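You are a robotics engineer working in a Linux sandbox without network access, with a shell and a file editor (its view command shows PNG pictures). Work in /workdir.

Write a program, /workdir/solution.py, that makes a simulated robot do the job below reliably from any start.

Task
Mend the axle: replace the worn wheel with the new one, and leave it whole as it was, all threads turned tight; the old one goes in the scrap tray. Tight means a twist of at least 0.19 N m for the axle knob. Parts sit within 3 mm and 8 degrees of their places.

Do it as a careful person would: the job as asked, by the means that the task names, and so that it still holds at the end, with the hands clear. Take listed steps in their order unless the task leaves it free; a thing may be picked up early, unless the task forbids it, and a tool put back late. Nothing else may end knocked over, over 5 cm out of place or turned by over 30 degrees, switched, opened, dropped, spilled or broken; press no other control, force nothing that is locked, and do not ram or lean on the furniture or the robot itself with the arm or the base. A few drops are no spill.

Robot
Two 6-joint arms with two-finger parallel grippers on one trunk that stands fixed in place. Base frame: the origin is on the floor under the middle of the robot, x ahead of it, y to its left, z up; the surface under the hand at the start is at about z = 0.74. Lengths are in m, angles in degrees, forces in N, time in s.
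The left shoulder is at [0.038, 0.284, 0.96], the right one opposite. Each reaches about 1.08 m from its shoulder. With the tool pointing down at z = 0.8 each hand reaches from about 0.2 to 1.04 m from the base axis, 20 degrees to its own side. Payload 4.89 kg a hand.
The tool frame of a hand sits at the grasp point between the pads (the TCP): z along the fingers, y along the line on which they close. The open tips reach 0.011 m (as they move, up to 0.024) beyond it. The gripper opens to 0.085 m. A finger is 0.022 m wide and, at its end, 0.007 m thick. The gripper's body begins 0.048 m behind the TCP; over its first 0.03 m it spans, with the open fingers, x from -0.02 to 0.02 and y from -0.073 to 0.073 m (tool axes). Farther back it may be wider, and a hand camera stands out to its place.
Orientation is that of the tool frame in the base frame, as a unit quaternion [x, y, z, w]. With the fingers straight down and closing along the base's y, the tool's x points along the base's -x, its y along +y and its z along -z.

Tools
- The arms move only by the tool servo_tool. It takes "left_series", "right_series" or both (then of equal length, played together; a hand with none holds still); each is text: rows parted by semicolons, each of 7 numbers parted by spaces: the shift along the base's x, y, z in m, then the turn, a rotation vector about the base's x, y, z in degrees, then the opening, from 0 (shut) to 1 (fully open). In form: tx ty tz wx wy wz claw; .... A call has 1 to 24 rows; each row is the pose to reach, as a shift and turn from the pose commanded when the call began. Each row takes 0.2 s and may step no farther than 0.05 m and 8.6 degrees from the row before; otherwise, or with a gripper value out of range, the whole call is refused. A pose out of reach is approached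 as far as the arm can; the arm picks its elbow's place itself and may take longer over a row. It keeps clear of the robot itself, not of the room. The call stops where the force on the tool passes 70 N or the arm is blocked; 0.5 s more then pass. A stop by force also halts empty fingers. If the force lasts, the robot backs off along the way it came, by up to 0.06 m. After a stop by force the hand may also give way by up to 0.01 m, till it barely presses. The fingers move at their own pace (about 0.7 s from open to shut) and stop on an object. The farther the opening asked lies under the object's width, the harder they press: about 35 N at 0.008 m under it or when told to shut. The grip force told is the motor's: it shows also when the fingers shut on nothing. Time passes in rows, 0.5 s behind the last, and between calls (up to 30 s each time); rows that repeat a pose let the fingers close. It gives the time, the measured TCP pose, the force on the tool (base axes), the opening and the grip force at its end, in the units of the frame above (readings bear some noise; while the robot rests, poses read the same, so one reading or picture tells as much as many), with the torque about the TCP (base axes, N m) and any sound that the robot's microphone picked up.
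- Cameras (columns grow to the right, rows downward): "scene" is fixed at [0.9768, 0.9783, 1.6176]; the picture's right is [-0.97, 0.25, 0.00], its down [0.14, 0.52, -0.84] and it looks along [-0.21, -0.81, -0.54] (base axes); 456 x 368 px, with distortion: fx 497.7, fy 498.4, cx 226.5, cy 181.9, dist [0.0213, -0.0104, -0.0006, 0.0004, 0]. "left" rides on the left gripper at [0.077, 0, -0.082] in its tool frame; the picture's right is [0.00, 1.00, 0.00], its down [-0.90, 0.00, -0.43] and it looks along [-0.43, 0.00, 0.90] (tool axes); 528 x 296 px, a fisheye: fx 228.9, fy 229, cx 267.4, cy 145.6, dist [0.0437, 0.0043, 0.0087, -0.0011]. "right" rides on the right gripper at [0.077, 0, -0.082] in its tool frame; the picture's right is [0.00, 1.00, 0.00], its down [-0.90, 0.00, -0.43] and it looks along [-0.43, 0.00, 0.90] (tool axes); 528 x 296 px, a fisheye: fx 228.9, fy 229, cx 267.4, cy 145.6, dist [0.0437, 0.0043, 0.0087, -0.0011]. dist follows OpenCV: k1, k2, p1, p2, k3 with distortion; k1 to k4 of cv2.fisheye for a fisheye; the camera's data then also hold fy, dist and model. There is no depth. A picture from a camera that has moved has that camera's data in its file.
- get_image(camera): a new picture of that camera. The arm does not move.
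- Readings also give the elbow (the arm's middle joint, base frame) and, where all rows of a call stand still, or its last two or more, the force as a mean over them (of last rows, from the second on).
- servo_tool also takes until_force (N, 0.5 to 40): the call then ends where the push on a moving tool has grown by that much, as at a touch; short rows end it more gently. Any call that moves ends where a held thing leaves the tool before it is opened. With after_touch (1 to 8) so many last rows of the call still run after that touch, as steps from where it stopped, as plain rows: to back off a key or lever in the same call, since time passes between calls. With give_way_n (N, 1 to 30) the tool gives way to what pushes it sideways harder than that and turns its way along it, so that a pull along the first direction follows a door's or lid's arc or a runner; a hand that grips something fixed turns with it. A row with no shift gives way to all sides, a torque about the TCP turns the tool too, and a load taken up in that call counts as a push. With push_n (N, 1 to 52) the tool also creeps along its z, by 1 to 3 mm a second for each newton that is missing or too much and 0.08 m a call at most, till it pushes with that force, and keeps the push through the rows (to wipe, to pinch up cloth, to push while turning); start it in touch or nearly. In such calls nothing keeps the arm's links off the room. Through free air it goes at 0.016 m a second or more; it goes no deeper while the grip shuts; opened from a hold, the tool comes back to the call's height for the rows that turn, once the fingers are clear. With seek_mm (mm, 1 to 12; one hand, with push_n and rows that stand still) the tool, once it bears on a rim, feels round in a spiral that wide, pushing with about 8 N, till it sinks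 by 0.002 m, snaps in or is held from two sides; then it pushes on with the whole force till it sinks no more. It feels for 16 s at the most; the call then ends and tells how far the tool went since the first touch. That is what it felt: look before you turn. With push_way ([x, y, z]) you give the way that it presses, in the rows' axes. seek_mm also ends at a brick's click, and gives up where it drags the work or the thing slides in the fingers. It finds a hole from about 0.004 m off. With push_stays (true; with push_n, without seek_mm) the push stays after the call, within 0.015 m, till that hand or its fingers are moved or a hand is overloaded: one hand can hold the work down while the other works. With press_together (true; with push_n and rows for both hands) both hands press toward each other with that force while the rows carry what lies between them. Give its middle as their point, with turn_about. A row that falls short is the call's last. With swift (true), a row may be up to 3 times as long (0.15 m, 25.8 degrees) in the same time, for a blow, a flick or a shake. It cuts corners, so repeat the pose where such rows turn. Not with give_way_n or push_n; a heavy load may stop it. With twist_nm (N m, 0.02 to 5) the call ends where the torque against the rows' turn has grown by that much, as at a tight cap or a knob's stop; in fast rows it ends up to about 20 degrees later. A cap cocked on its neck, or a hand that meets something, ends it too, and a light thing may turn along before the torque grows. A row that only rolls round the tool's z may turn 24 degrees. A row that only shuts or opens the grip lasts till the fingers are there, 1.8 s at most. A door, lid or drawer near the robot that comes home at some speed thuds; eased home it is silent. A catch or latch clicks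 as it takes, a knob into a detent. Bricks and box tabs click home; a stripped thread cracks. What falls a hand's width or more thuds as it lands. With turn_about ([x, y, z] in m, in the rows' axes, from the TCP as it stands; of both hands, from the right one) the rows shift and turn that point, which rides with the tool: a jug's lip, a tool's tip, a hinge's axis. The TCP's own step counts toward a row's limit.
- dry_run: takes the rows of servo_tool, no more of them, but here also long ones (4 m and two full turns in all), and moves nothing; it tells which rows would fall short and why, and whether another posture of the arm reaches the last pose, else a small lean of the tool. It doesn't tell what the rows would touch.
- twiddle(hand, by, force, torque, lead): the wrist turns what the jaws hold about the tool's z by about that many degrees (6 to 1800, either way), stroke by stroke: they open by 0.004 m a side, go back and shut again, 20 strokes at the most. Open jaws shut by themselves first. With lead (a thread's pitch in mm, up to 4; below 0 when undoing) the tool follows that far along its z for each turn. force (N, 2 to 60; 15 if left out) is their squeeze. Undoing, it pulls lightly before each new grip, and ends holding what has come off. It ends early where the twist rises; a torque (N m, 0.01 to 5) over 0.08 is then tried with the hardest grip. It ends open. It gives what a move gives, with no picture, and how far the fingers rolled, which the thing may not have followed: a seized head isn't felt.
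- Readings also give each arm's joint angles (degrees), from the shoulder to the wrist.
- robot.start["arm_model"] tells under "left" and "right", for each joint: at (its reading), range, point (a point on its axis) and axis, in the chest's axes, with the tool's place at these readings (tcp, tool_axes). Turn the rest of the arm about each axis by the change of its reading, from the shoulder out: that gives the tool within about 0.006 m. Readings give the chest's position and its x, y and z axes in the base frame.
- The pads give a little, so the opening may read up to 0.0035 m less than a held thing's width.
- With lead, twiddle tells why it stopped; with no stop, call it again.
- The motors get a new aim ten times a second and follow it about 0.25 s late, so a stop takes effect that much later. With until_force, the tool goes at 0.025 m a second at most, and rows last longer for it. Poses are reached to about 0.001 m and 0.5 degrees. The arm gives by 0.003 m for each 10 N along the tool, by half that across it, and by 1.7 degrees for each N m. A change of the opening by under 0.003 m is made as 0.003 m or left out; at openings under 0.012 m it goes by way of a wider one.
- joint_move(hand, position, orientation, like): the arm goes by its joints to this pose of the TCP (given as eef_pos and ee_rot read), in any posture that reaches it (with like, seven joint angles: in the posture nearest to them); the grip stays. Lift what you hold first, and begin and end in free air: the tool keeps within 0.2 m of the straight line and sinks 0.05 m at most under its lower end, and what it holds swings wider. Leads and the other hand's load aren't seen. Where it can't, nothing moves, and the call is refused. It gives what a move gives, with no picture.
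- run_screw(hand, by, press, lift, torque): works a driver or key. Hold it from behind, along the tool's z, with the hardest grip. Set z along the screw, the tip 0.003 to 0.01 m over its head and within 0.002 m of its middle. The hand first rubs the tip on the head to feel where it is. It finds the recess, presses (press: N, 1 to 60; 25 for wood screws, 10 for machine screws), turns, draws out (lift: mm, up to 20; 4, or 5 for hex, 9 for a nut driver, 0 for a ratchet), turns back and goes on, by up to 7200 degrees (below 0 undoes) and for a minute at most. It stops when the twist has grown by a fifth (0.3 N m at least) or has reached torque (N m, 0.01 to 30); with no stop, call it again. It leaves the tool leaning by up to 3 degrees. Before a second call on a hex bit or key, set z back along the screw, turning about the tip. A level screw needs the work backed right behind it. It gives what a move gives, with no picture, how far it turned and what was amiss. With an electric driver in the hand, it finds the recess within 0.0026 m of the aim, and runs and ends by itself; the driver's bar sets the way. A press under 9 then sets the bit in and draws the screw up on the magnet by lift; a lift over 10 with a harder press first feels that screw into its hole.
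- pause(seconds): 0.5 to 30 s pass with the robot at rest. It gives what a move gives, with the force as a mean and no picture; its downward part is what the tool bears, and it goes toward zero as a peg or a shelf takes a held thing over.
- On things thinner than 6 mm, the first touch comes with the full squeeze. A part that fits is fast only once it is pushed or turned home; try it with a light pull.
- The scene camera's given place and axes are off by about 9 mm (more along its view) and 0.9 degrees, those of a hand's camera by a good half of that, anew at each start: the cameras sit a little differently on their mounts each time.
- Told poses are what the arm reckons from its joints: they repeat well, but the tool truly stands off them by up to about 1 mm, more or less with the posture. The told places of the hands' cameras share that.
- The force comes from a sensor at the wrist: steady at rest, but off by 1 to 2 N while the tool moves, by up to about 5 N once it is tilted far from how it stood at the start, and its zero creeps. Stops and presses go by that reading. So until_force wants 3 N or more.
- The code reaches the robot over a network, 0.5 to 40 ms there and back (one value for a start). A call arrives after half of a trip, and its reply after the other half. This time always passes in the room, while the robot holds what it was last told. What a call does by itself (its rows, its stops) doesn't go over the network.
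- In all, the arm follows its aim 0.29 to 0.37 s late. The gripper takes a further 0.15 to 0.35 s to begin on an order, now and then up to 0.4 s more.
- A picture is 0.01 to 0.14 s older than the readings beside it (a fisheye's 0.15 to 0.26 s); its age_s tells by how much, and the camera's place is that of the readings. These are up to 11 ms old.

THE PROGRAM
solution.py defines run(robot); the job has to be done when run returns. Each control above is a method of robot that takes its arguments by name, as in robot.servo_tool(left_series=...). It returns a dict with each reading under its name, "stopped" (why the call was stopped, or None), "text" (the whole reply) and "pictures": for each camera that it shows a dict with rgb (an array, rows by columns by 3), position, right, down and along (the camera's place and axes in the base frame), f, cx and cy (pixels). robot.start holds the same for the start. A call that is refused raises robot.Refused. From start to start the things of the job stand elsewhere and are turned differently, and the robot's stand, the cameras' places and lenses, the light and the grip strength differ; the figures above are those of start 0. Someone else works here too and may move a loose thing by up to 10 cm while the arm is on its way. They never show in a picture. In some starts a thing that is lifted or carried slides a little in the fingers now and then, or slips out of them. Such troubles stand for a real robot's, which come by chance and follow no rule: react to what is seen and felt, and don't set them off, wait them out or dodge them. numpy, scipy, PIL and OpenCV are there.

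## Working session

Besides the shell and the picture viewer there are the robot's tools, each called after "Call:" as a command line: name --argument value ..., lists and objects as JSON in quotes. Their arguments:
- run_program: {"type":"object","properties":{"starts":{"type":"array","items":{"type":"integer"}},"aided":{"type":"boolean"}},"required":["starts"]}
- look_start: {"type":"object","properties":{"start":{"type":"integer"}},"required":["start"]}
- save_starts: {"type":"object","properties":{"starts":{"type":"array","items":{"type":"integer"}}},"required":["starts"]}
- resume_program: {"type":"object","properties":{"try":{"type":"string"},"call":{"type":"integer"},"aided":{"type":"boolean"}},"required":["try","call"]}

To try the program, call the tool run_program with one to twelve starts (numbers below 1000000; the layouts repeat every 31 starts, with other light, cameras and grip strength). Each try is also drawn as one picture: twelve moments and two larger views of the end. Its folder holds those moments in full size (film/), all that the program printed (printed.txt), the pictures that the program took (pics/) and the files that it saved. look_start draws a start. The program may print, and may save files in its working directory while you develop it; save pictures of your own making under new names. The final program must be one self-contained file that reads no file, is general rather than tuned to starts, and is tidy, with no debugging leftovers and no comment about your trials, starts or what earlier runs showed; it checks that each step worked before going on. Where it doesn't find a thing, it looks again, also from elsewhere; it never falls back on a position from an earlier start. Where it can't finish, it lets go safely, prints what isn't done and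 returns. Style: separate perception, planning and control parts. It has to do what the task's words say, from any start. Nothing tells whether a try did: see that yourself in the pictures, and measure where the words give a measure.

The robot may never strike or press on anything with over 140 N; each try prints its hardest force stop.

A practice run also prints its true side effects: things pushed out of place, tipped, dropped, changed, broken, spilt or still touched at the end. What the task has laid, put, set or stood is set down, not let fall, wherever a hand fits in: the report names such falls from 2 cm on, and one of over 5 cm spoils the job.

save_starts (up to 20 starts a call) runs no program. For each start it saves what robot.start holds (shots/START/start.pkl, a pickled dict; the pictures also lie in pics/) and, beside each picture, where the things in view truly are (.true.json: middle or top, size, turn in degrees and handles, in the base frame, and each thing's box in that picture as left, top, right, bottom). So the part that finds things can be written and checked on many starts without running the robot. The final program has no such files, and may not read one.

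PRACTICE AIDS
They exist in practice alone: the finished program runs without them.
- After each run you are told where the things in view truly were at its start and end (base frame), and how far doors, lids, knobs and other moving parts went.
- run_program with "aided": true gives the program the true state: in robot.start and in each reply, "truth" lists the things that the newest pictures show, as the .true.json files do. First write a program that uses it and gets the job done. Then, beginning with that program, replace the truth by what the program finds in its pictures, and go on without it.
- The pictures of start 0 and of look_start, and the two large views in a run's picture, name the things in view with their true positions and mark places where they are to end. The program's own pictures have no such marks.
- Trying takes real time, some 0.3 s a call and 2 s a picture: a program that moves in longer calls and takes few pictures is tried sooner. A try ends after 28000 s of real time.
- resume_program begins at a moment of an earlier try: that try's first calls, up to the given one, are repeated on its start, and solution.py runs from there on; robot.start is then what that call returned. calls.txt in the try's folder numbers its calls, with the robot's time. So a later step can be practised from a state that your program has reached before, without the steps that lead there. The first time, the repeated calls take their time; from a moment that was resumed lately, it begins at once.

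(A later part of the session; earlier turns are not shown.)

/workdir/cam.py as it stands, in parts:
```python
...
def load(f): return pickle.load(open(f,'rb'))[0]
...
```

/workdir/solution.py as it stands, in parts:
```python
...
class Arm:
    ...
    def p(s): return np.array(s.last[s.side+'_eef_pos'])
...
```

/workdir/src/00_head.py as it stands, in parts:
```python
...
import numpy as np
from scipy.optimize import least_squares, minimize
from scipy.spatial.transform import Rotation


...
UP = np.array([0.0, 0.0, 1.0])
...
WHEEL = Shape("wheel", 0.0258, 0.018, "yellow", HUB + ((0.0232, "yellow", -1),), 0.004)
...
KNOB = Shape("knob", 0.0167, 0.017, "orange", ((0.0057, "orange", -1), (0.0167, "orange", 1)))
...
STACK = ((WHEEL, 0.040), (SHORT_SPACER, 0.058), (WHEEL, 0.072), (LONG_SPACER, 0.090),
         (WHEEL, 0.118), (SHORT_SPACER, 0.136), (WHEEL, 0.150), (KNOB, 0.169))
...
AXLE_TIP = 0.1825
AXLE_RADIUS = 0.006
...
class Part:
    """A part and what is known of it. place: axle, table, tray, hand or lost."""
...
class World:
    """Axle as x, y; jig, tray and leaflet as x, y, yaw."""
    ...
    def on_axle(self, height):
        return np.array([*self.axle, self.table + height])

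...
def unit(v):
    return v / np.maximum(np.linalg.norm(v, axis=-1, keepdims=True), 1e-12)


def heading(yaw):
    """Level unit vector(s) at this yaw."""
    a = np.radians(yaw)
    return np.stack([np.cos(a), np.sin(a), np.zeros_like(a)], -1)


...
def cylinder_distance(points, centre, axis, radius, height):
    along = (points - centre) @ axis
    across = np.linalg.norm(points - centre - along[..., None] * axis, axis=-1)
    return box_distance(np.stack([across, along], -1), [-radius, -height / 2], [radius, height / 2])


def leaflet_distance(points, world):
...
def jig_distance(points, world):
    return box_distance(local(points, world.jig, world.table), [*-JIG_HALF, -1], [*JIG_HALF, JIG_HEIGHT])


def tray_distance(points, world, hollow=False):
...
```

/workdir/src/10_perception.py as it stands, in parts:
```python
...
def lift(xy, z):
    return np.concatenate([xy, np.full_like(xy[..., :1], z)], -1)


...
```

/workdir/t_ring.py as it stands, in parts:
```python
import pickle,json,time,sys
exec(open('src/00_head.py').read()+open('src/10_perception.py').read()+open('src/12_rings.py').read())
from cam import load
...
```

View /workdir/v/a.png

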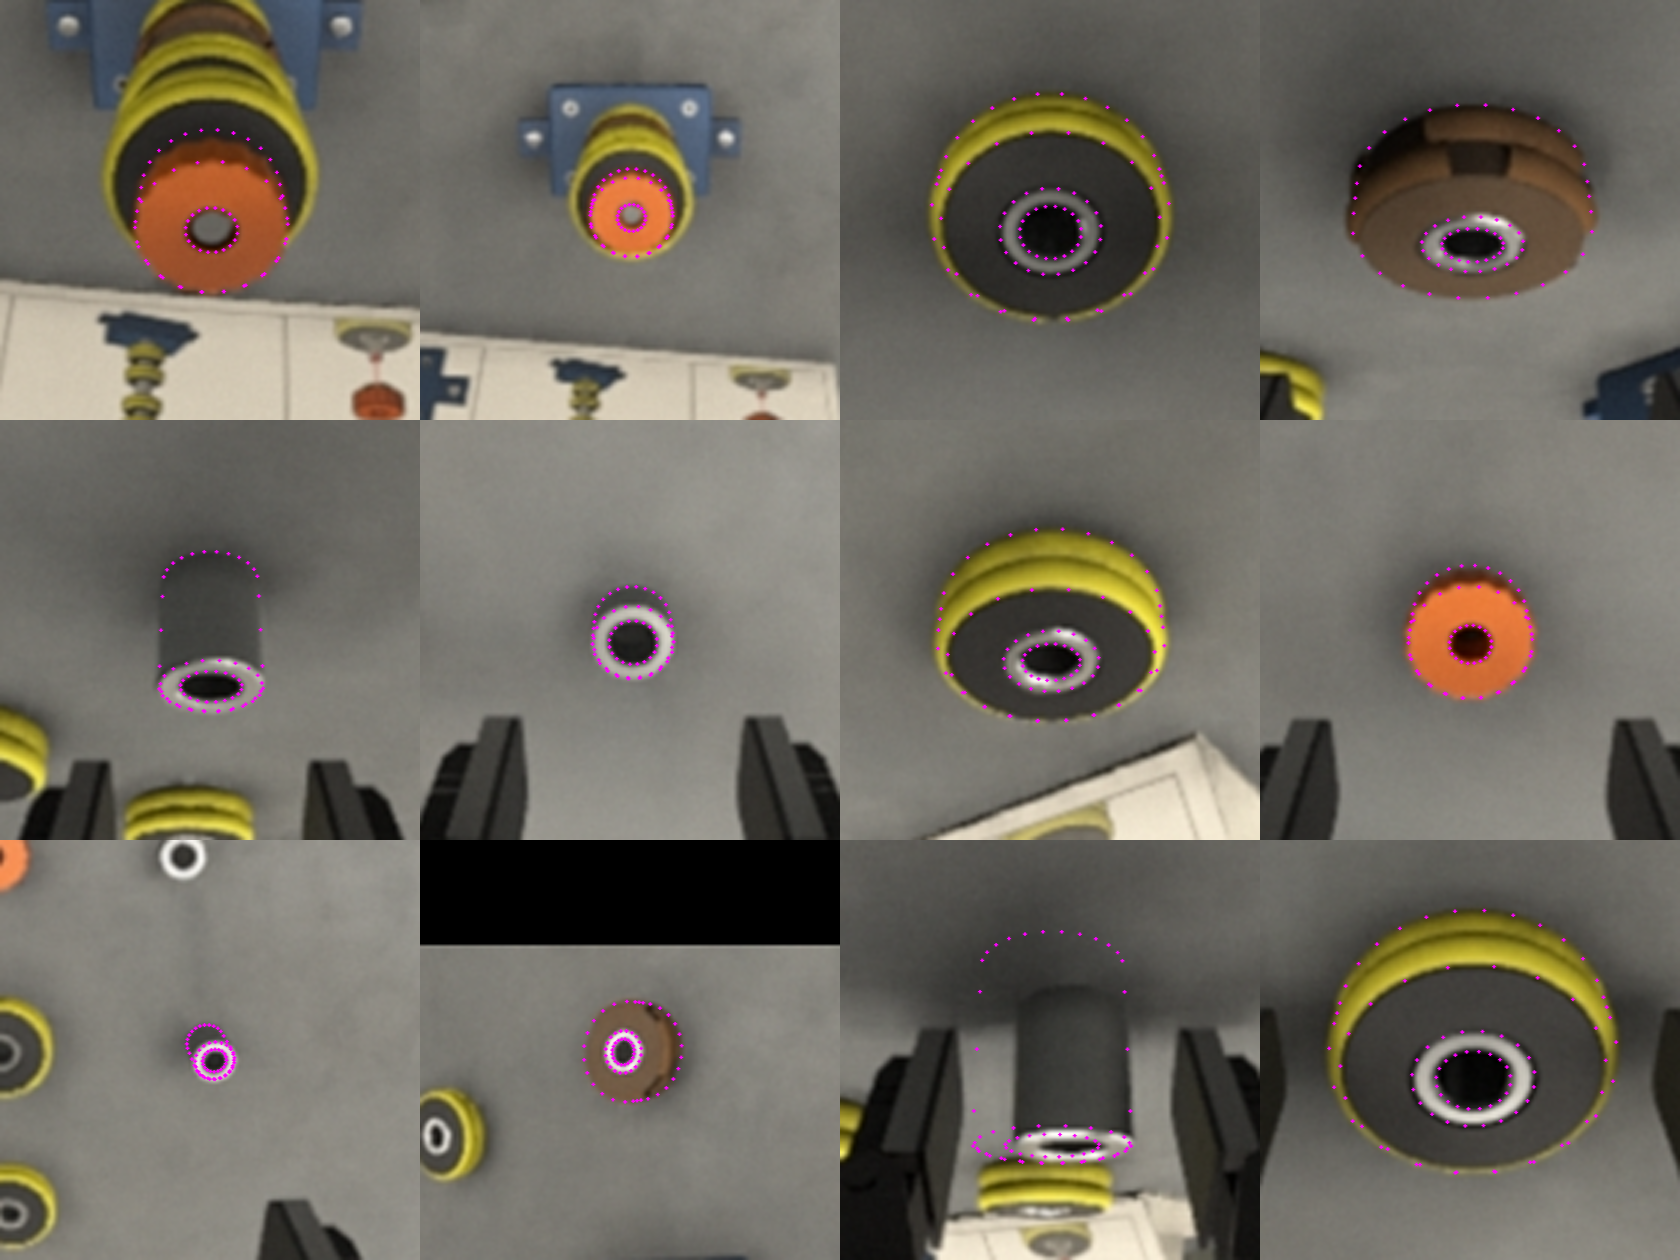

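```bash
cd /workdir; python3 - <<'E'
s=open('src/00_head.py').read()
s=s.replace("from scipy.optimize import least_squares, minimize\n","from scipy.optimize import least_squares\nfrom scipy.sparse.csgraph import dijkstra\n")
open('src/00_head.py','w').write(s)
E
cat > src/20_planning.py <<'E'
# ======================================================================================
# Planning
# ======================================================================================
# A pose is (x, y, z, yaw, pitch) of the TCP. The jaws always close along a level line. At
# pitch 0 the fingers point down; at a positive pitch they lean toward the yaw's heading,
# with the camera on their underside.

FULL_OPENING = 0.085
SLANT = 35.0        # the pitch at which the axle passes the palm
TIP_GAP = 0.002     # between the fingertips and whatever the gripped part stands on
JAW_PLAY = 0.020    # how much wider than a part the jaws open to take it
LEAFLET_BERTH = 0.02
YAWS = np.arange(-180.0, 180, 10)


def tool_axes(poses):
    """Rotation matrices (..., 3, 3) of the tool."""
    poses = np.asarray(poses, float)
    ahead, left = heading(poses[..., 3]), heading(poses[..., 3] + 90)
    pitch = np.radians(poses[..., 4:5])
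    z = np.sin(pitch) * ahead - np.cos(pitch) * UP
    return np.stack([np.cross(left, z), left, z], -1)


def shifted(pose, shift):
    return pose + np.r_[shift, 0, 0]


def tip_reach(opening):
    """How far the fingertips reach beyond the TCP: they swing forward as they close."""
    return np.sqrt(0.0575 ** 2 - (opening / 2 - 0.0055) ** 2) - 0.033


def hand_balls(opening):
    """Balls (x, y, z, radius) in tool axes that cover the hand; the fingers' come first."""
    tip, y = tip_reach(opening), opening / 2
    finger = [(x, y + 0.004, tip - 0.005, 0.005) for x in (-0.006, 0.006)]
    finger += [(x, y + 0.006, tip - 0.017, 0.007) for x in (-0.005, 0.005)]
    finger += [(0, y + 0.010, tip - 0.033, 0.014), (0, y + 0.016, tip - 0.052, 0.018),
               (0, 0.04 + 0.45 * y, -0.06, 0.019), (0, 0.02, -0.068, 0.022), (0, 0.045, -0.085, 0.022)]
    finger = np.array(finger)
    body = [(0, 0, -0.105, 0.045), (0, 0, -0.145, 0.047), (-0.052, 0, -0.118, 0.03),
            (0.083, 0, -0.094, 0.025), (0.055, 0, -0.112, 0.016)]
    return np.vstack([finger, finger * [1, -1, 1, 1], body])


FINGER_BALLS = 18


def grip_offset(shape, pitch, depth=None):
    """Where the middle of a part is from the TCP, as (ahead, up), when it is well gripped.

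    depth is the height of that middle over what the part stands on.
    """
    depth = shape.height / 2 if depth is None else depth
    sin, cos, tip = np.sin(np.radians(abs(pitch))), np.cos(np.radians(pitch)), tip_reach(shape.width)
    ahead = np.sign(pitch) * (tip * sin - 0.011 * cos + 0.003)
    return np.array([ahead, depth - TIP_GAP - 0.011 * sin - tip * cos])


def poses_over(point, offset, yaws, pitch):
    """For each yaw, the pose that has point at offset (ahead, up) from its TCP."""
    yaws = np.atleast_1d(np.asarray(yaws, float))
    return np.c_[point - offset[0] * heading(yaws) - offset[1] * UP, yaws, np.full(len(yaws), pitch)]


def line(start, end):
    """Poses close together from start to end; both may be stacks of poses."""
    change = np.abs(end - start).reshape(-1, 5).max(0)
    return np.linspace(start, end, int(max(np.linalg.norm(change[:3]) / 0.012, change[3:].max() / 5)) + 2)


class Linkage:
    """Inverse kinematics of one arm in its elbow-up posture."""

    def __init__(self, start, side):
        model = start["arm_model"][side]
        point = np.array(model["point"]) + start["chest position"]
        normal = np.array(model["axis"][1])
        flat = point - np.outer(point @ normal, normal)
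        self.base = point[0]
        self.upper, self.fore, self.wrist = (np.linalg.norm(flat[a] - flat[b]) for a, b in ((3, 1), (4, 3), (6, 5)))
        self.shoulder_offset, self.wrist_offset = (point[[1, 5]] - self.base) @ normal
        self.tool = (np.array(model["tcp"]) - model["point"][5]) @ np.array(model["tool_axes"][2])

    def bearing(self, point):
        """The heading of the arm's plane with the wrist at this point."""
        d = point - self.base
        distance = np.maximum(np.hypot(d[..., 0], d[..., 1]), 0.15)
        return np.degrees(np.arctan2(d[..., 1], d[..., 0]) - np.arcsin(self.wrist_offset / distance))

    def solve(self, poses):
        """For poses (N, 5): the reach to spare (below 0: out of range) and balls that cover the arm."""
        axes = tool_axes(poses)
        z = axes[..., 2]
        wrist = poses[:, :3] - self.tool * z
        bearing = self.bearing(wrist)
        out, normal = heading(bearing), heading(bearing + 90)
        link = unit(np.cross(z, normal))
        corner = wrist - self.wrist * link
        r, h = ((corner - self.base) * out).sum(1), corner[:, 2] - self.base[2]
        stretch = np.hypot(r, h)
        lean = np.arctan2(h, r) + np.arccos(np.clip(
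            (self.upper ** 2 + stretch ** 2 - self.fore ** 2) / (2 * self.upper * stretch), -1, 1))
        elbow = self.base + self.upper * (np.cos(lean)[:, None] * out + np.sin(lean)[:, None] * UP)
        joint = corner - self.wrist_offset * normal
        spare = np.min([4 * (self.upper + self.fore - 0.003 - stretch), r - 0.25,
                        0.93 - np.abs((z * normal).sum(1)),
                        np.arccos(np.clip((axes[..., 0] * link).sum(1), -1, 1)) - np.radians(12)], 0)
        inward = self.shoulder_offset * normal
        capsules = ((self.base + inward, elbow + inward, 0.07, 4), (elbow, joint, 0.05, 10),
                    (joint + 0.15 * (joint - corner), corner, 0.055, 4),
                    (corner - 0.02 * link, wrist + 0.02 * link, 0.055, 4), (wrist - 0.02 * z, wrist + 0.06 * z, 0.05, 3))
        balls = [lift(np.linspace(a, b, n, axis=1), radius) for a, b, radius, n in capsules]
        return spare, np.concatenate(balls, 1)


class Room:
    """Clearance of one arm's poses among the things of the world.

    load is (shape, middle in tool axes) of a held part; beside holds the other arm's balls.
    """

    def __init__(self, world, linkage, opening, beside, load=None, ignore=(), at_axle=False):
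        self.world, self.linkage, self.beside, self.at_axle = world, linkage, beside, at_axle
        self.hand = hand_balls(opening)
        self.load = None if load is None else np.r_[load[1], np.hypot(load[0].radius, load[0].height / 2)]
        self.parts = [p for p in world.parts if p not in ignore
                      and (p.place in ("table", "tray") or (p.place == "axle" and not at_axle))]

    def balls(self, poses):
        own = self.hand if self.load is None else np.vstack([self.hand, self.load])
        centres = poses[:, None, :3] + np.einsum("nij,kj->nki", tool_axes(poses), own[:, :3])
        spare, arm = self.linkage.solve(poses)
        hand = np.concatenate([centres, np.broadcast_to(own[:, 3:], centres[..., :1].shape)], -1)
        return spare, np.concatenate([hand, arm], 1)

    def clearance(self, poses):
        """The least gap or reach to spare at each pose (..., 5)."""
        world, shape = self.world, poses.shape[:-1]
        spare, balls = self.balls(poses.reshape(-1, 5))
        points, radii = balls[..., :3], balls[..., 3]
        over_table = points[..., 2] - world.table
        over_table[:, :FINGER_BALLS] += 0.03
        gaps = [over_table, jig_distance(points, world)]
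        if world.leaflet is not None:
            gaps.append(leaflet_distance(points, world) - LEAFLET_BERTH)
        if world.tray is not None:
            gaps.append(tray_distance(points, world, hollow=True))
        if not self.at_axle:
            gaps.append(cylinder_distance(points, world.on_axle(AXLE_TIP / 2), UP, AXLE_RADIUS, AXLE_TIP))
        gaps += [cylinder_distance(points, p.centre, p.axis, p.shape.radius, p.shape.height) for p in self.parts]
        near = self.beside[np.linalg.norm(self.beside[:, None, :3] - points.reshape(-1, 3)[::37], axis=-1).min(1) < 0.35]
        gaps += [np.linalg.norm(points - ball[:3], axis=-1) - ball[3] - 0.02 for ball in near[near[:, 3] > 0.02]]
        return np.minimum(spare, (np.min(gaps, 0) - radii).min(1)).reshape(shape)

    def unwound(self, poses):
        """The same poses with each yaw written within half a turn of the arm's own heading."""
        poses = np.array(poses, float)
        middle = self.linkage.bearing(poses[..., :3] - self.linkage.tool * tool_axes(poses)[..., 2])
        poses[..., 3] = middle + (poses[..., 3] - middle + 180) % 360 - 180
        return poses

    def route(self, start, goal):
        """Poses to pass on the way from start to goal, the goal last; None if there is no way."""
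        need = min(0.02, *self.clearance(np.array([start, goal]))) - 0.003
        if self.clearance(line(start, goal)).min() >= need:
            return [goal]
        random = np.random.default_rng(0)
        raised = [shifted(pose, rise * UP) for pose in (start, goal) for rise in (0.04, 0.08, 0.14, 0.2, 0.28)]
        strewn = start + np.clip(random.uniform(-0.3, 1.3, (400, 5)), 0, 1) * (goal - start)
        strewn[:, :3] += random.uniform([-0.2, -0.2, 0], [0.1, 0.2, 0.3], (400, 3))
        if self.load is None:
            strewn[:, 3:] += random.normal(0, [25, 15], (400, 2))
        nodes = np.vstack([raised, strewn])
        nodes = np.vstack([start, goal, nodes[self.clearance(nodes) >= need][:120]])
        cost = np.linalg.norm((nodes[:, None] - nodes) * [1, 1, 1, 0.001, 0.001], axis=-1) + 0.08
        free = set()
        for _ in range(500):
            length, previous = dijkstra(cost, indices=1, return_predecessors=True)
            if not np.isfinite(length[0]):
                break
            chain = [0]
            while chain[-1] != 1:
                chain.append(previous[chain[-1]])
            for a, b in zip(chain, chain[1:]):
                if (a, b) not in free and self.clearance(line(nodes[a], nodes[b])).min() < need:
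                    cost[a, b] = cost[b, a] = np.inf
                    break
                free.add((a, b))
            else:
                return list(nodes[chain[1:]])
        return None


E
cat > build.sh <<'E'
#!/bin/bash
cd /workdir; cat src/*.py > solution.py
E
chmod +x build.sh
cat > t_plan.py <<'E'
import pickle,glob,time
exec(''.join(open(f).read() for f in sorted(glob.glob('src/[012]*.py'))))
Ls=pickle.load(open('layouts.pkl','rb'))
def world(l):
    w=World(axle=np.array(l['axle']),jig=np.r_[l['axle'],0],tray=np.array(l['tray']),leaflet=np.array(l['leaflet']))
    w.parts=[Part(s,z,'axle',w.on_axle(z+s.height/2)) for s,z in STACK]+[Part(WHEEL,0,'table',np.array(l['wheel']))]
    return w
far=np.array([[9,9,9,.1]])
for i,l in Ls.items():
    s=pickle.load(open(f'shots/{i}/start.pkl','rb')); w=world(l); K={sd:Linkage(s,sd) for sd in('left','right')}
    main='left' if w.axle[1]>0 else 'right'; oth='right' if main=='left' else 'left'
    def best(side,pt,shape,pitch,rise,**kw):
        R=Room(w,K[side],shape.width+.02,far,**kw); P=R.unwound(poses_over(pt,grip_offset(shape,pitch),YAWS,pitch))
        c=R.clearance(line(P,P+[0,0,rise,0,0])).min(0); return '%3d/%2d'%(min(c.max(),.099)*1000,(c>0.005).sum())
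    tr=np.r_[w.tray[:2],.753]
    print(i,main[0],'knob',best(main,w.parts[7].centre,KNOB,0,.03,at_axle=True),'worn',best(main,w.parts[2].centre,WHEEL,35,.125,at_axle=True),
      '| new 35',best(main,w.parts[8].centre,WHEEL,35,.06,ignore=w.parts[8:]),'0',best(main,w.parts[8].centre,WHEEL,0,.06,ignore=w.parts[8:]),'oth',best(oth,w.parts[8].centre,WHEEL,35,.06,ignore=w.parts[8:]),best(oth,w.parts[8].centre,WHEEL,0,.06,ignore=w.parts[8:]),
      '| tray 35',best(main,tr,WHEEL,35,.06),'0',best(main,tr,WHEEL,0,.06),'oth',best(oth,tr,WHEEL,35,.06),best(oth,tr,WHEEL,0,.06))
print(vars(K['left']),vars(K['right']))
E
python3 t_plan.py
```

```text
0 r knob  99/33 worn  53/18 | new 35  23/ 4 0   6/25 oth  12/ 3  30/23 | tray 35   0/ 0 0   7/ 8 oth   0/ 0   7/ 7
1 r knob  99/34 worn  53/15 | new 35  -8/ 0 0 -121/ 0 oth  29/10 -138/ 0 | tray 35   0/ 0 0 -68/ 0 oth   0/ 0   7/ 8
2 r knob  99/34 worn  53/ 7 | new 35  22/ 3 0 -256/ 0 oth  29/ 5 -223/ 0 | tray 35 -56/ 0 0 -246/ 0 oth   0/ 0   7/ 6
3 l knob  99/34 worn  53/26 | new 35  29/23 0  36/34 oth  29/23  36/34 | tray 35   0/ 0 0   8/ 4 oth   0/ 0   8/ 3
4 l knob  99/33 worn  53/24 | new 35  29/27 0  36/33 oth  29/29  36/33 | tray 35   0/ 0 0 -257/ 0 oth   0/ 0   7/ 7
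5 l knob  99/33 worn  53/33 | new 35  29/27 0  36/34 oth  29/30  36/34 | tray 35   0/ 0 0   7/ 8 oth   0/ 0   7/ 8
6 l knob  99/34 worn  53/26 | new 35  16/ 2 0  24/27 oth  14/ 3   8/25 | tray 35   0/ 0 0   7/ 6 oth   0/ 0   7/ 8
7 l knob  99/33 worn  53/32 | new 35  29/30 0  36/33 oth  29/25  36/34 | tray 35   0/ 0 0   8/ 4 oth   0/ 0   8/ 4
8 r knob  99/34 worn  53/10 | new 35 -18/ 0 0 -28/ 0 oth  22/ 2  36/34 | tray 35 -45/ 0 0 -187/ 0 oth   0/ 0   8/ 6
9 l knob  99/34 worn  53/21 | new 35  16/ 7 0 -145/ 0 oth  29/14  36/34 | tray 35   0/ 0 0   8/ 3 oth   0/ 0   8/ 4
10 l knob  99/34 worn  53/32 | new 35  29/32 0  36/34 oth  29/33  36/33 | tray 35   0/ 0 0   7/ 7 oth   0/ 0   7/ 7
11 l knob  99/33 worn  53/33 | new 35  29/26 0  36/33 oth  29/28  36/34 | tray 35   0/ 0 0 -178/ 0 oth   0/ 0   6/ 8
12 l knob  99/34 worn  53/32 | new 35  29/17 0  14/12 oth  29/17  14/10 | tray 35   0/ 0 0   7/ 8 oth   0/ 0   7/ 8
13 l knob  99/33 worn  53/28 | new 35  29/25 0  36/30 oth  29/25  36/32 | tray 35   0/ 0 0   7/ 8 oth   0/ 0   7/ 8
14 l knob  99/34 worn  53/32 | new 35  29/28 0  36/33 oth  29/30  36/34 | tray 35   0/ 0 0   6/ 8 oth   0/ 0   6/ 7
15 l knob  99/33 worn  53/33 | new 35  29/18 0  33/29 oth  29/18  33/29 | tray 35   0/ 0 0   7/ 8 oth   0/ 0   7/ 7
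16 r knob  99/33 worn  53/14 | new 35  -4/ 0 0 -18/ 0 oth  29/10  36/34 | tray 35   0/ 0 0   7/ 6 oth   0/ 0   7/ 8
17 l knob  99/34 worn  53/30 | new 35  29/22 0  29/30 oth  29/17  29/28 | tray 35   0/ 0 0   8/ 3 oth   0/ 0   8/ 4
18 r knob  99/34 worn  53/18 | new 35  29/ 9 0   9/33 oth  29/19  10/34 | tray 35 -12/ 0 0 -172/ 0 oth   0/ 0   8/ 3
19 r knob  99/34 worn  53/20 | new 35   7/ 1 0 -138/ 0 oth  29/20  36/33 | tray 35   0/ 0 0   7/ 7 oth   0/ 0   7/ 8
20 l knob  99/34 worn  53/32 | new 35  29/25 0  36/34 oth  29/29  36/34 | tray 35   0/ 0 0   7/ 6 oth   0/ 0   7/ 8
21 l knob  99/33 worn  53/24 | new 35  29/21 0  36/33 oth  29/25  36/33 | tray 35   0/ 0 0 -467/ 0 oth   0/ 0   7/ 7
22 r knob  99/33 worn  53/11 | new 35  12/ 1 0  10/34 oth  29/ 9  36/34 | tray 35   0/ 0 0 -46/ 0 oth   0/ 0   7/ 8
23 r knob  99/34 worn  40/ 7 | new 35 -61/ 0 0 -227/ 0 oth  29/18  36/33 | tray 35  -9/ 0 0  -9/ 0 oth   0/ 0   8/ 4
24 l knob  99/33 worn  53/32 | new 35  29/15 0  24/33 oth  29/21  36/33 | tray 35   0/ 0 0   8/ 4 oth   0/ 0   8/ 6
25 l knob  99/33 worn  53/33 | new 35  29/26 0  36/30 oth  29/28  36/32 | tray 35   0/ 0 0   8/ 4 oth   0/ 0   8/ 3
26 l knob  99/34 worn  53/32 | new 35  29/20 0  36/34 oth  29/24  36/34 | tray 35   0/ 0 0   8/ 3 oth   0/ 0   8/ 3
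27 l knob  99/34 worn  53/30 | new 35  29/18 0  36/34 oth  29/18  36/34 | tray 35   0/ 0 0   8/ 3 oth   0/ 0   8/ 4
28 r knob  99/34 worn  53/17 | new 35  27/ 5 0  24/29 oth  21/ 4 -329/ 0 | tray 35 -11/ 0 0 -62/ 0 oth   0/ 0   8/ 4
29 r knob  99/33 worn  53/10 | new 35   1/ 0 0 -24/ 0 oth  11/ 2 -193/ 0 | tray 35 -33/ 0 0 -78/ 0 oth   0/ 0   8/ 3
30 l knob  99/33 worn  53/32 | new 35  29/26 0  36/33 oth  29/24  36/34 | tray 35   0/ 0 0   8/ 4 oth   0/ 0   8/ 6
{'base': array([0.0603, 0.4199, 0.9599]), 'upper': np.float64(0.42499318808647013), 'fore': np.float64(0.3919871680997191), 'wrist': np.float64(0.14132840231902438), 'shoulder_offset': np.float64(-0.13803739999999998), 'wrist_offset': np.float64(-0.13400833999999998), 'tool': np.float64(0.24205385)} {'base': array([ 0.0603, -0.4201,  0.9599]), 'upper': np.float64(0.42498160300301235), 'fore': np.float64(0.3919888391267506), 'wrist': np.float64(0.1414190746435803), 'shoulder_offset': np.float64(0.1380534), 'wrist_offset': np.float64(0.13393454999999996), 'tool': np.float64(0.24206865000000002)}
```

```bash
cd /workdir && ls && cat build.sh && cat src/00_head.py
```

```text
build.sh
cam.py
layouts.pkl
lib0.py
m.py
mont.py
mont2.py
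pics
runs
shots
solution.py
src
start0
summ.py
t_coarse.py
t_plan.py
t_ring.py
v
#!/bin/bash
cd /workdir; cat src/*.py > solution.py
"""Mend the axle: undo the knob, unstack down to the worn wheel, scrap that wheel,
restack with the new one and turn the knob tight.

The file has five parts: the world model, perception, planning, control and the task.
Lengths are in metres, angles in degrees and forces in newtons, all in the base frame.
"""
from dataclasses import dataclass, field, replace
from itertools import product

import cv2
import numpy as np
from scipy.optimize import least_squares
from scipy.sparse.csgraph import dijkstra
from scipy.spatial.transform import Rotation


# ======================================================================================
# World model
# ======================================================================================

UP = np.array([0.0, 0.0, 1.0])


@dataclass(frozen=True)
class Shape:
    """A ring-shaped part: its size, its colour and the circles that show on its faces.

    A circle is (radius, channel, sign); sign is 1 where the channel is higher inside it.
    """
    name: str
    radius: float
    height: float
    colour: str
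    circles: tuple
    rounding: float = 0.0

    @property
    def width(self):
        return 2 * self.radius


HUB = ((0.0065, "grey", -1), (0.0107, "grey", 1))
WHEEL = Shape("wheel", 0.0258, 0.018, "yellow", HUB + ((0.0232, "yellow", -1),), 0.004)
WORN_WHEEL = Shape("worn wheel", 0.0255, 0.018, "brown", HUB, 0.003)
SHORT_SPACER = Shape("short spacer", 0.011, 0.014, "grey", HUB)
LONG_SPACER = Shape("long spacer", 0.011, 0.028, "grey", HUB)
KNOB = Shape("knob", 0.0167, 0.017, "orange", ((0.0057, "orange", -1), (0.0167, "orange", 1)))

# The whole axle from the bottom up, with the height of each part's underside over the table.
STACK = ((WHEEL, 0.040), (SHORT_SPACER, 0.058), (WHEEL, 0.072), (LONG_SPACER, 0.090),
         (WHEEL, 0.118), (SHORT_SPACER, 0.136), (WHEEL, 0.150), (KNOB, 0.169))
KNOB_TOP = STACK[-1][1] + KNOB.height
AXLE_TIP = 0.1825
AXLE_RADIUS = 0.006
THREAD_LEAD = 0.0015
THREAD_LENGTH = 0.009
JIG_HALF = np.array([0.035, 0.07])
JIG_HEIGHT = 0.027
TRAY_HALF = np.array([0.065, 0.055])
TRAY_HEIGHT = 0.03
TRAY_FLOOR = 0.004
# The leaflet stands like a tent: its half width, and its front foot, ridge and back foot.
LEAFLET_HALF = 0.21
LEAFLET_SECTION = np.array([[-0.0965, 0.0], [0.0565, 0.265], [0.0965, 0.0]])
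NOMINAL_TABLE = 0.74


class Mishap(Exception):
    """A step did not work; it may be tried again after a fresh look."""


class GiveUp(Exception):
    """The job cannot be finished."""


@dataclass(eq=False)
class Part:
    """A part and what is known of it. place: axle, table, tray, hand or lost."""
    shape: Shape
    seat: float
    place: str
    centre: np.ndarray
    axis: np.ndarray = field(default_factory=UP.copy)

    @property
    def upright(self):
        return abs(self.axis[2]) > 0.99


@dataclass
class World:
    """Axle as x, y; jig, tray and leaflet as x, y, yaw."""
    table: float = NOMINAL_TABLE
    axle: np.ndarray = None
    jig: np.ndarray = None
    tray: np.ndarray = None
    leaflet: np.ndarray = None
    parts: list = field(default_factory=list)

    def on_axle(self, height):
        return np.array([*self.axle, self.table + height])

    def seated_centre(self, part):
        return self.on_axle(part.seat + part.shape.height / 2)


def unit(v):
    return v / np.maximum(np.linalg.norm(v, axis=-1, keepdims=True), 1e-12)


def heading(yaw):
    """Level unit vector(s) at this yaw."""
    a = np.radians(yaw)
    return np.stack([np.cos(a), np.sin(a), np.zeros_like(a)], -1)


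def placed(points, poses, z):
    """Local points (K, 3) of things standing at poses (..., x y yaw), as (..., K, 3)."""
    poses = np.asarray(poses, float)[..., None, :]
    foot = np.concatenate([poses[..., :2], np.full_like(poses[..., :1], z)], -1)
    return (foot + points[:, :1] * heading(poses[..., 2])
            + points[:, 1:2] * heading(poses[..., 2] + 90) + points[:, 2:] * UP)


def local(points, pose, z):
    """Base points in the frame of a thing standing at pose (x, y, yaw)."""
    axes = np.array([heading(pose[2]), heading(pose[2] + 90), UP])
    return (points - [pose[0], pose[1], z]) @ axes.T


def grid(*axes):
    return np.stack(np.meshgrid(*axes, indexing="ij"), -1).reshape(-1, len(axes))


def span(half, step):
    n = int(round(half / step))
    return np.arange(-n, n + 1) * step


def box_distance(points, low, high):
    """Signed distance from points to an axis-aligned box."""
    d = np.maximum(np.asarray(low) - points, points - np.asarray(high))
    return np.linalg.norm(np.maximum(d, 0), axis=-1) + np.minimum(d.max(-1), 0)


def cylinder_distance(points, centre, axis, radius, height):
    along = (points - centre) @ axis
    across = np.linalg.norm(points - centre - along[..., None] * axis, axis=-1)
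    return box_distance(np.stack([across, along], -1), [-radius, -height / 2], [radius, height / 2])


def leaflet_distance(points, world):
    p = local(points, world.leaflet, world.table)
    q = p[..., 1:]
    gaps, inside = [], True
    for a, b in zip(LEAFLET_SECTION, np.roll(LEAFLET_SECTION, -1, 0)):
        edge = b - a
        t = np.clip((q - a) @ edge / (edge @ edge), 0, 1)
        gaps.append(np.linalg.norm(q - a - t[..., None] * edge, axis=-1))
        inside = inside & ((q - a) @ [edge[1], -edge[0]] >= 0)
    section = np.min(gaps, 0) * np.where(inside, -1, 1)
    d = np.stack([section, np.abs(p[..., 0]) - LEAFLET_HALF], -1)
    return np.linalg.norm(np.maximum(d, 0), axis=-1) + np.minimum(d.max(-1), 0)


def jig_distance(points, world):
    return box_distance(local(points, world.jig, world.table), [*-JIG_HALF, -1], [*JIG_HALF, JIG_HEIGHT])


def tray_distance(points, world, hollow=False):
    p = local(points, world.tray, world.table)
    outer = box_distance(p, [*-TRAY_HALF, -1], [*TRAY_HALF, TRAY_HEIGHT])
    if not hollow:
        return outer
    inner = TRAY_HALF - 0.005
    return np.maximum(outer, -box_distance(p, [*-inner, -1], [*inner, 1]))
```

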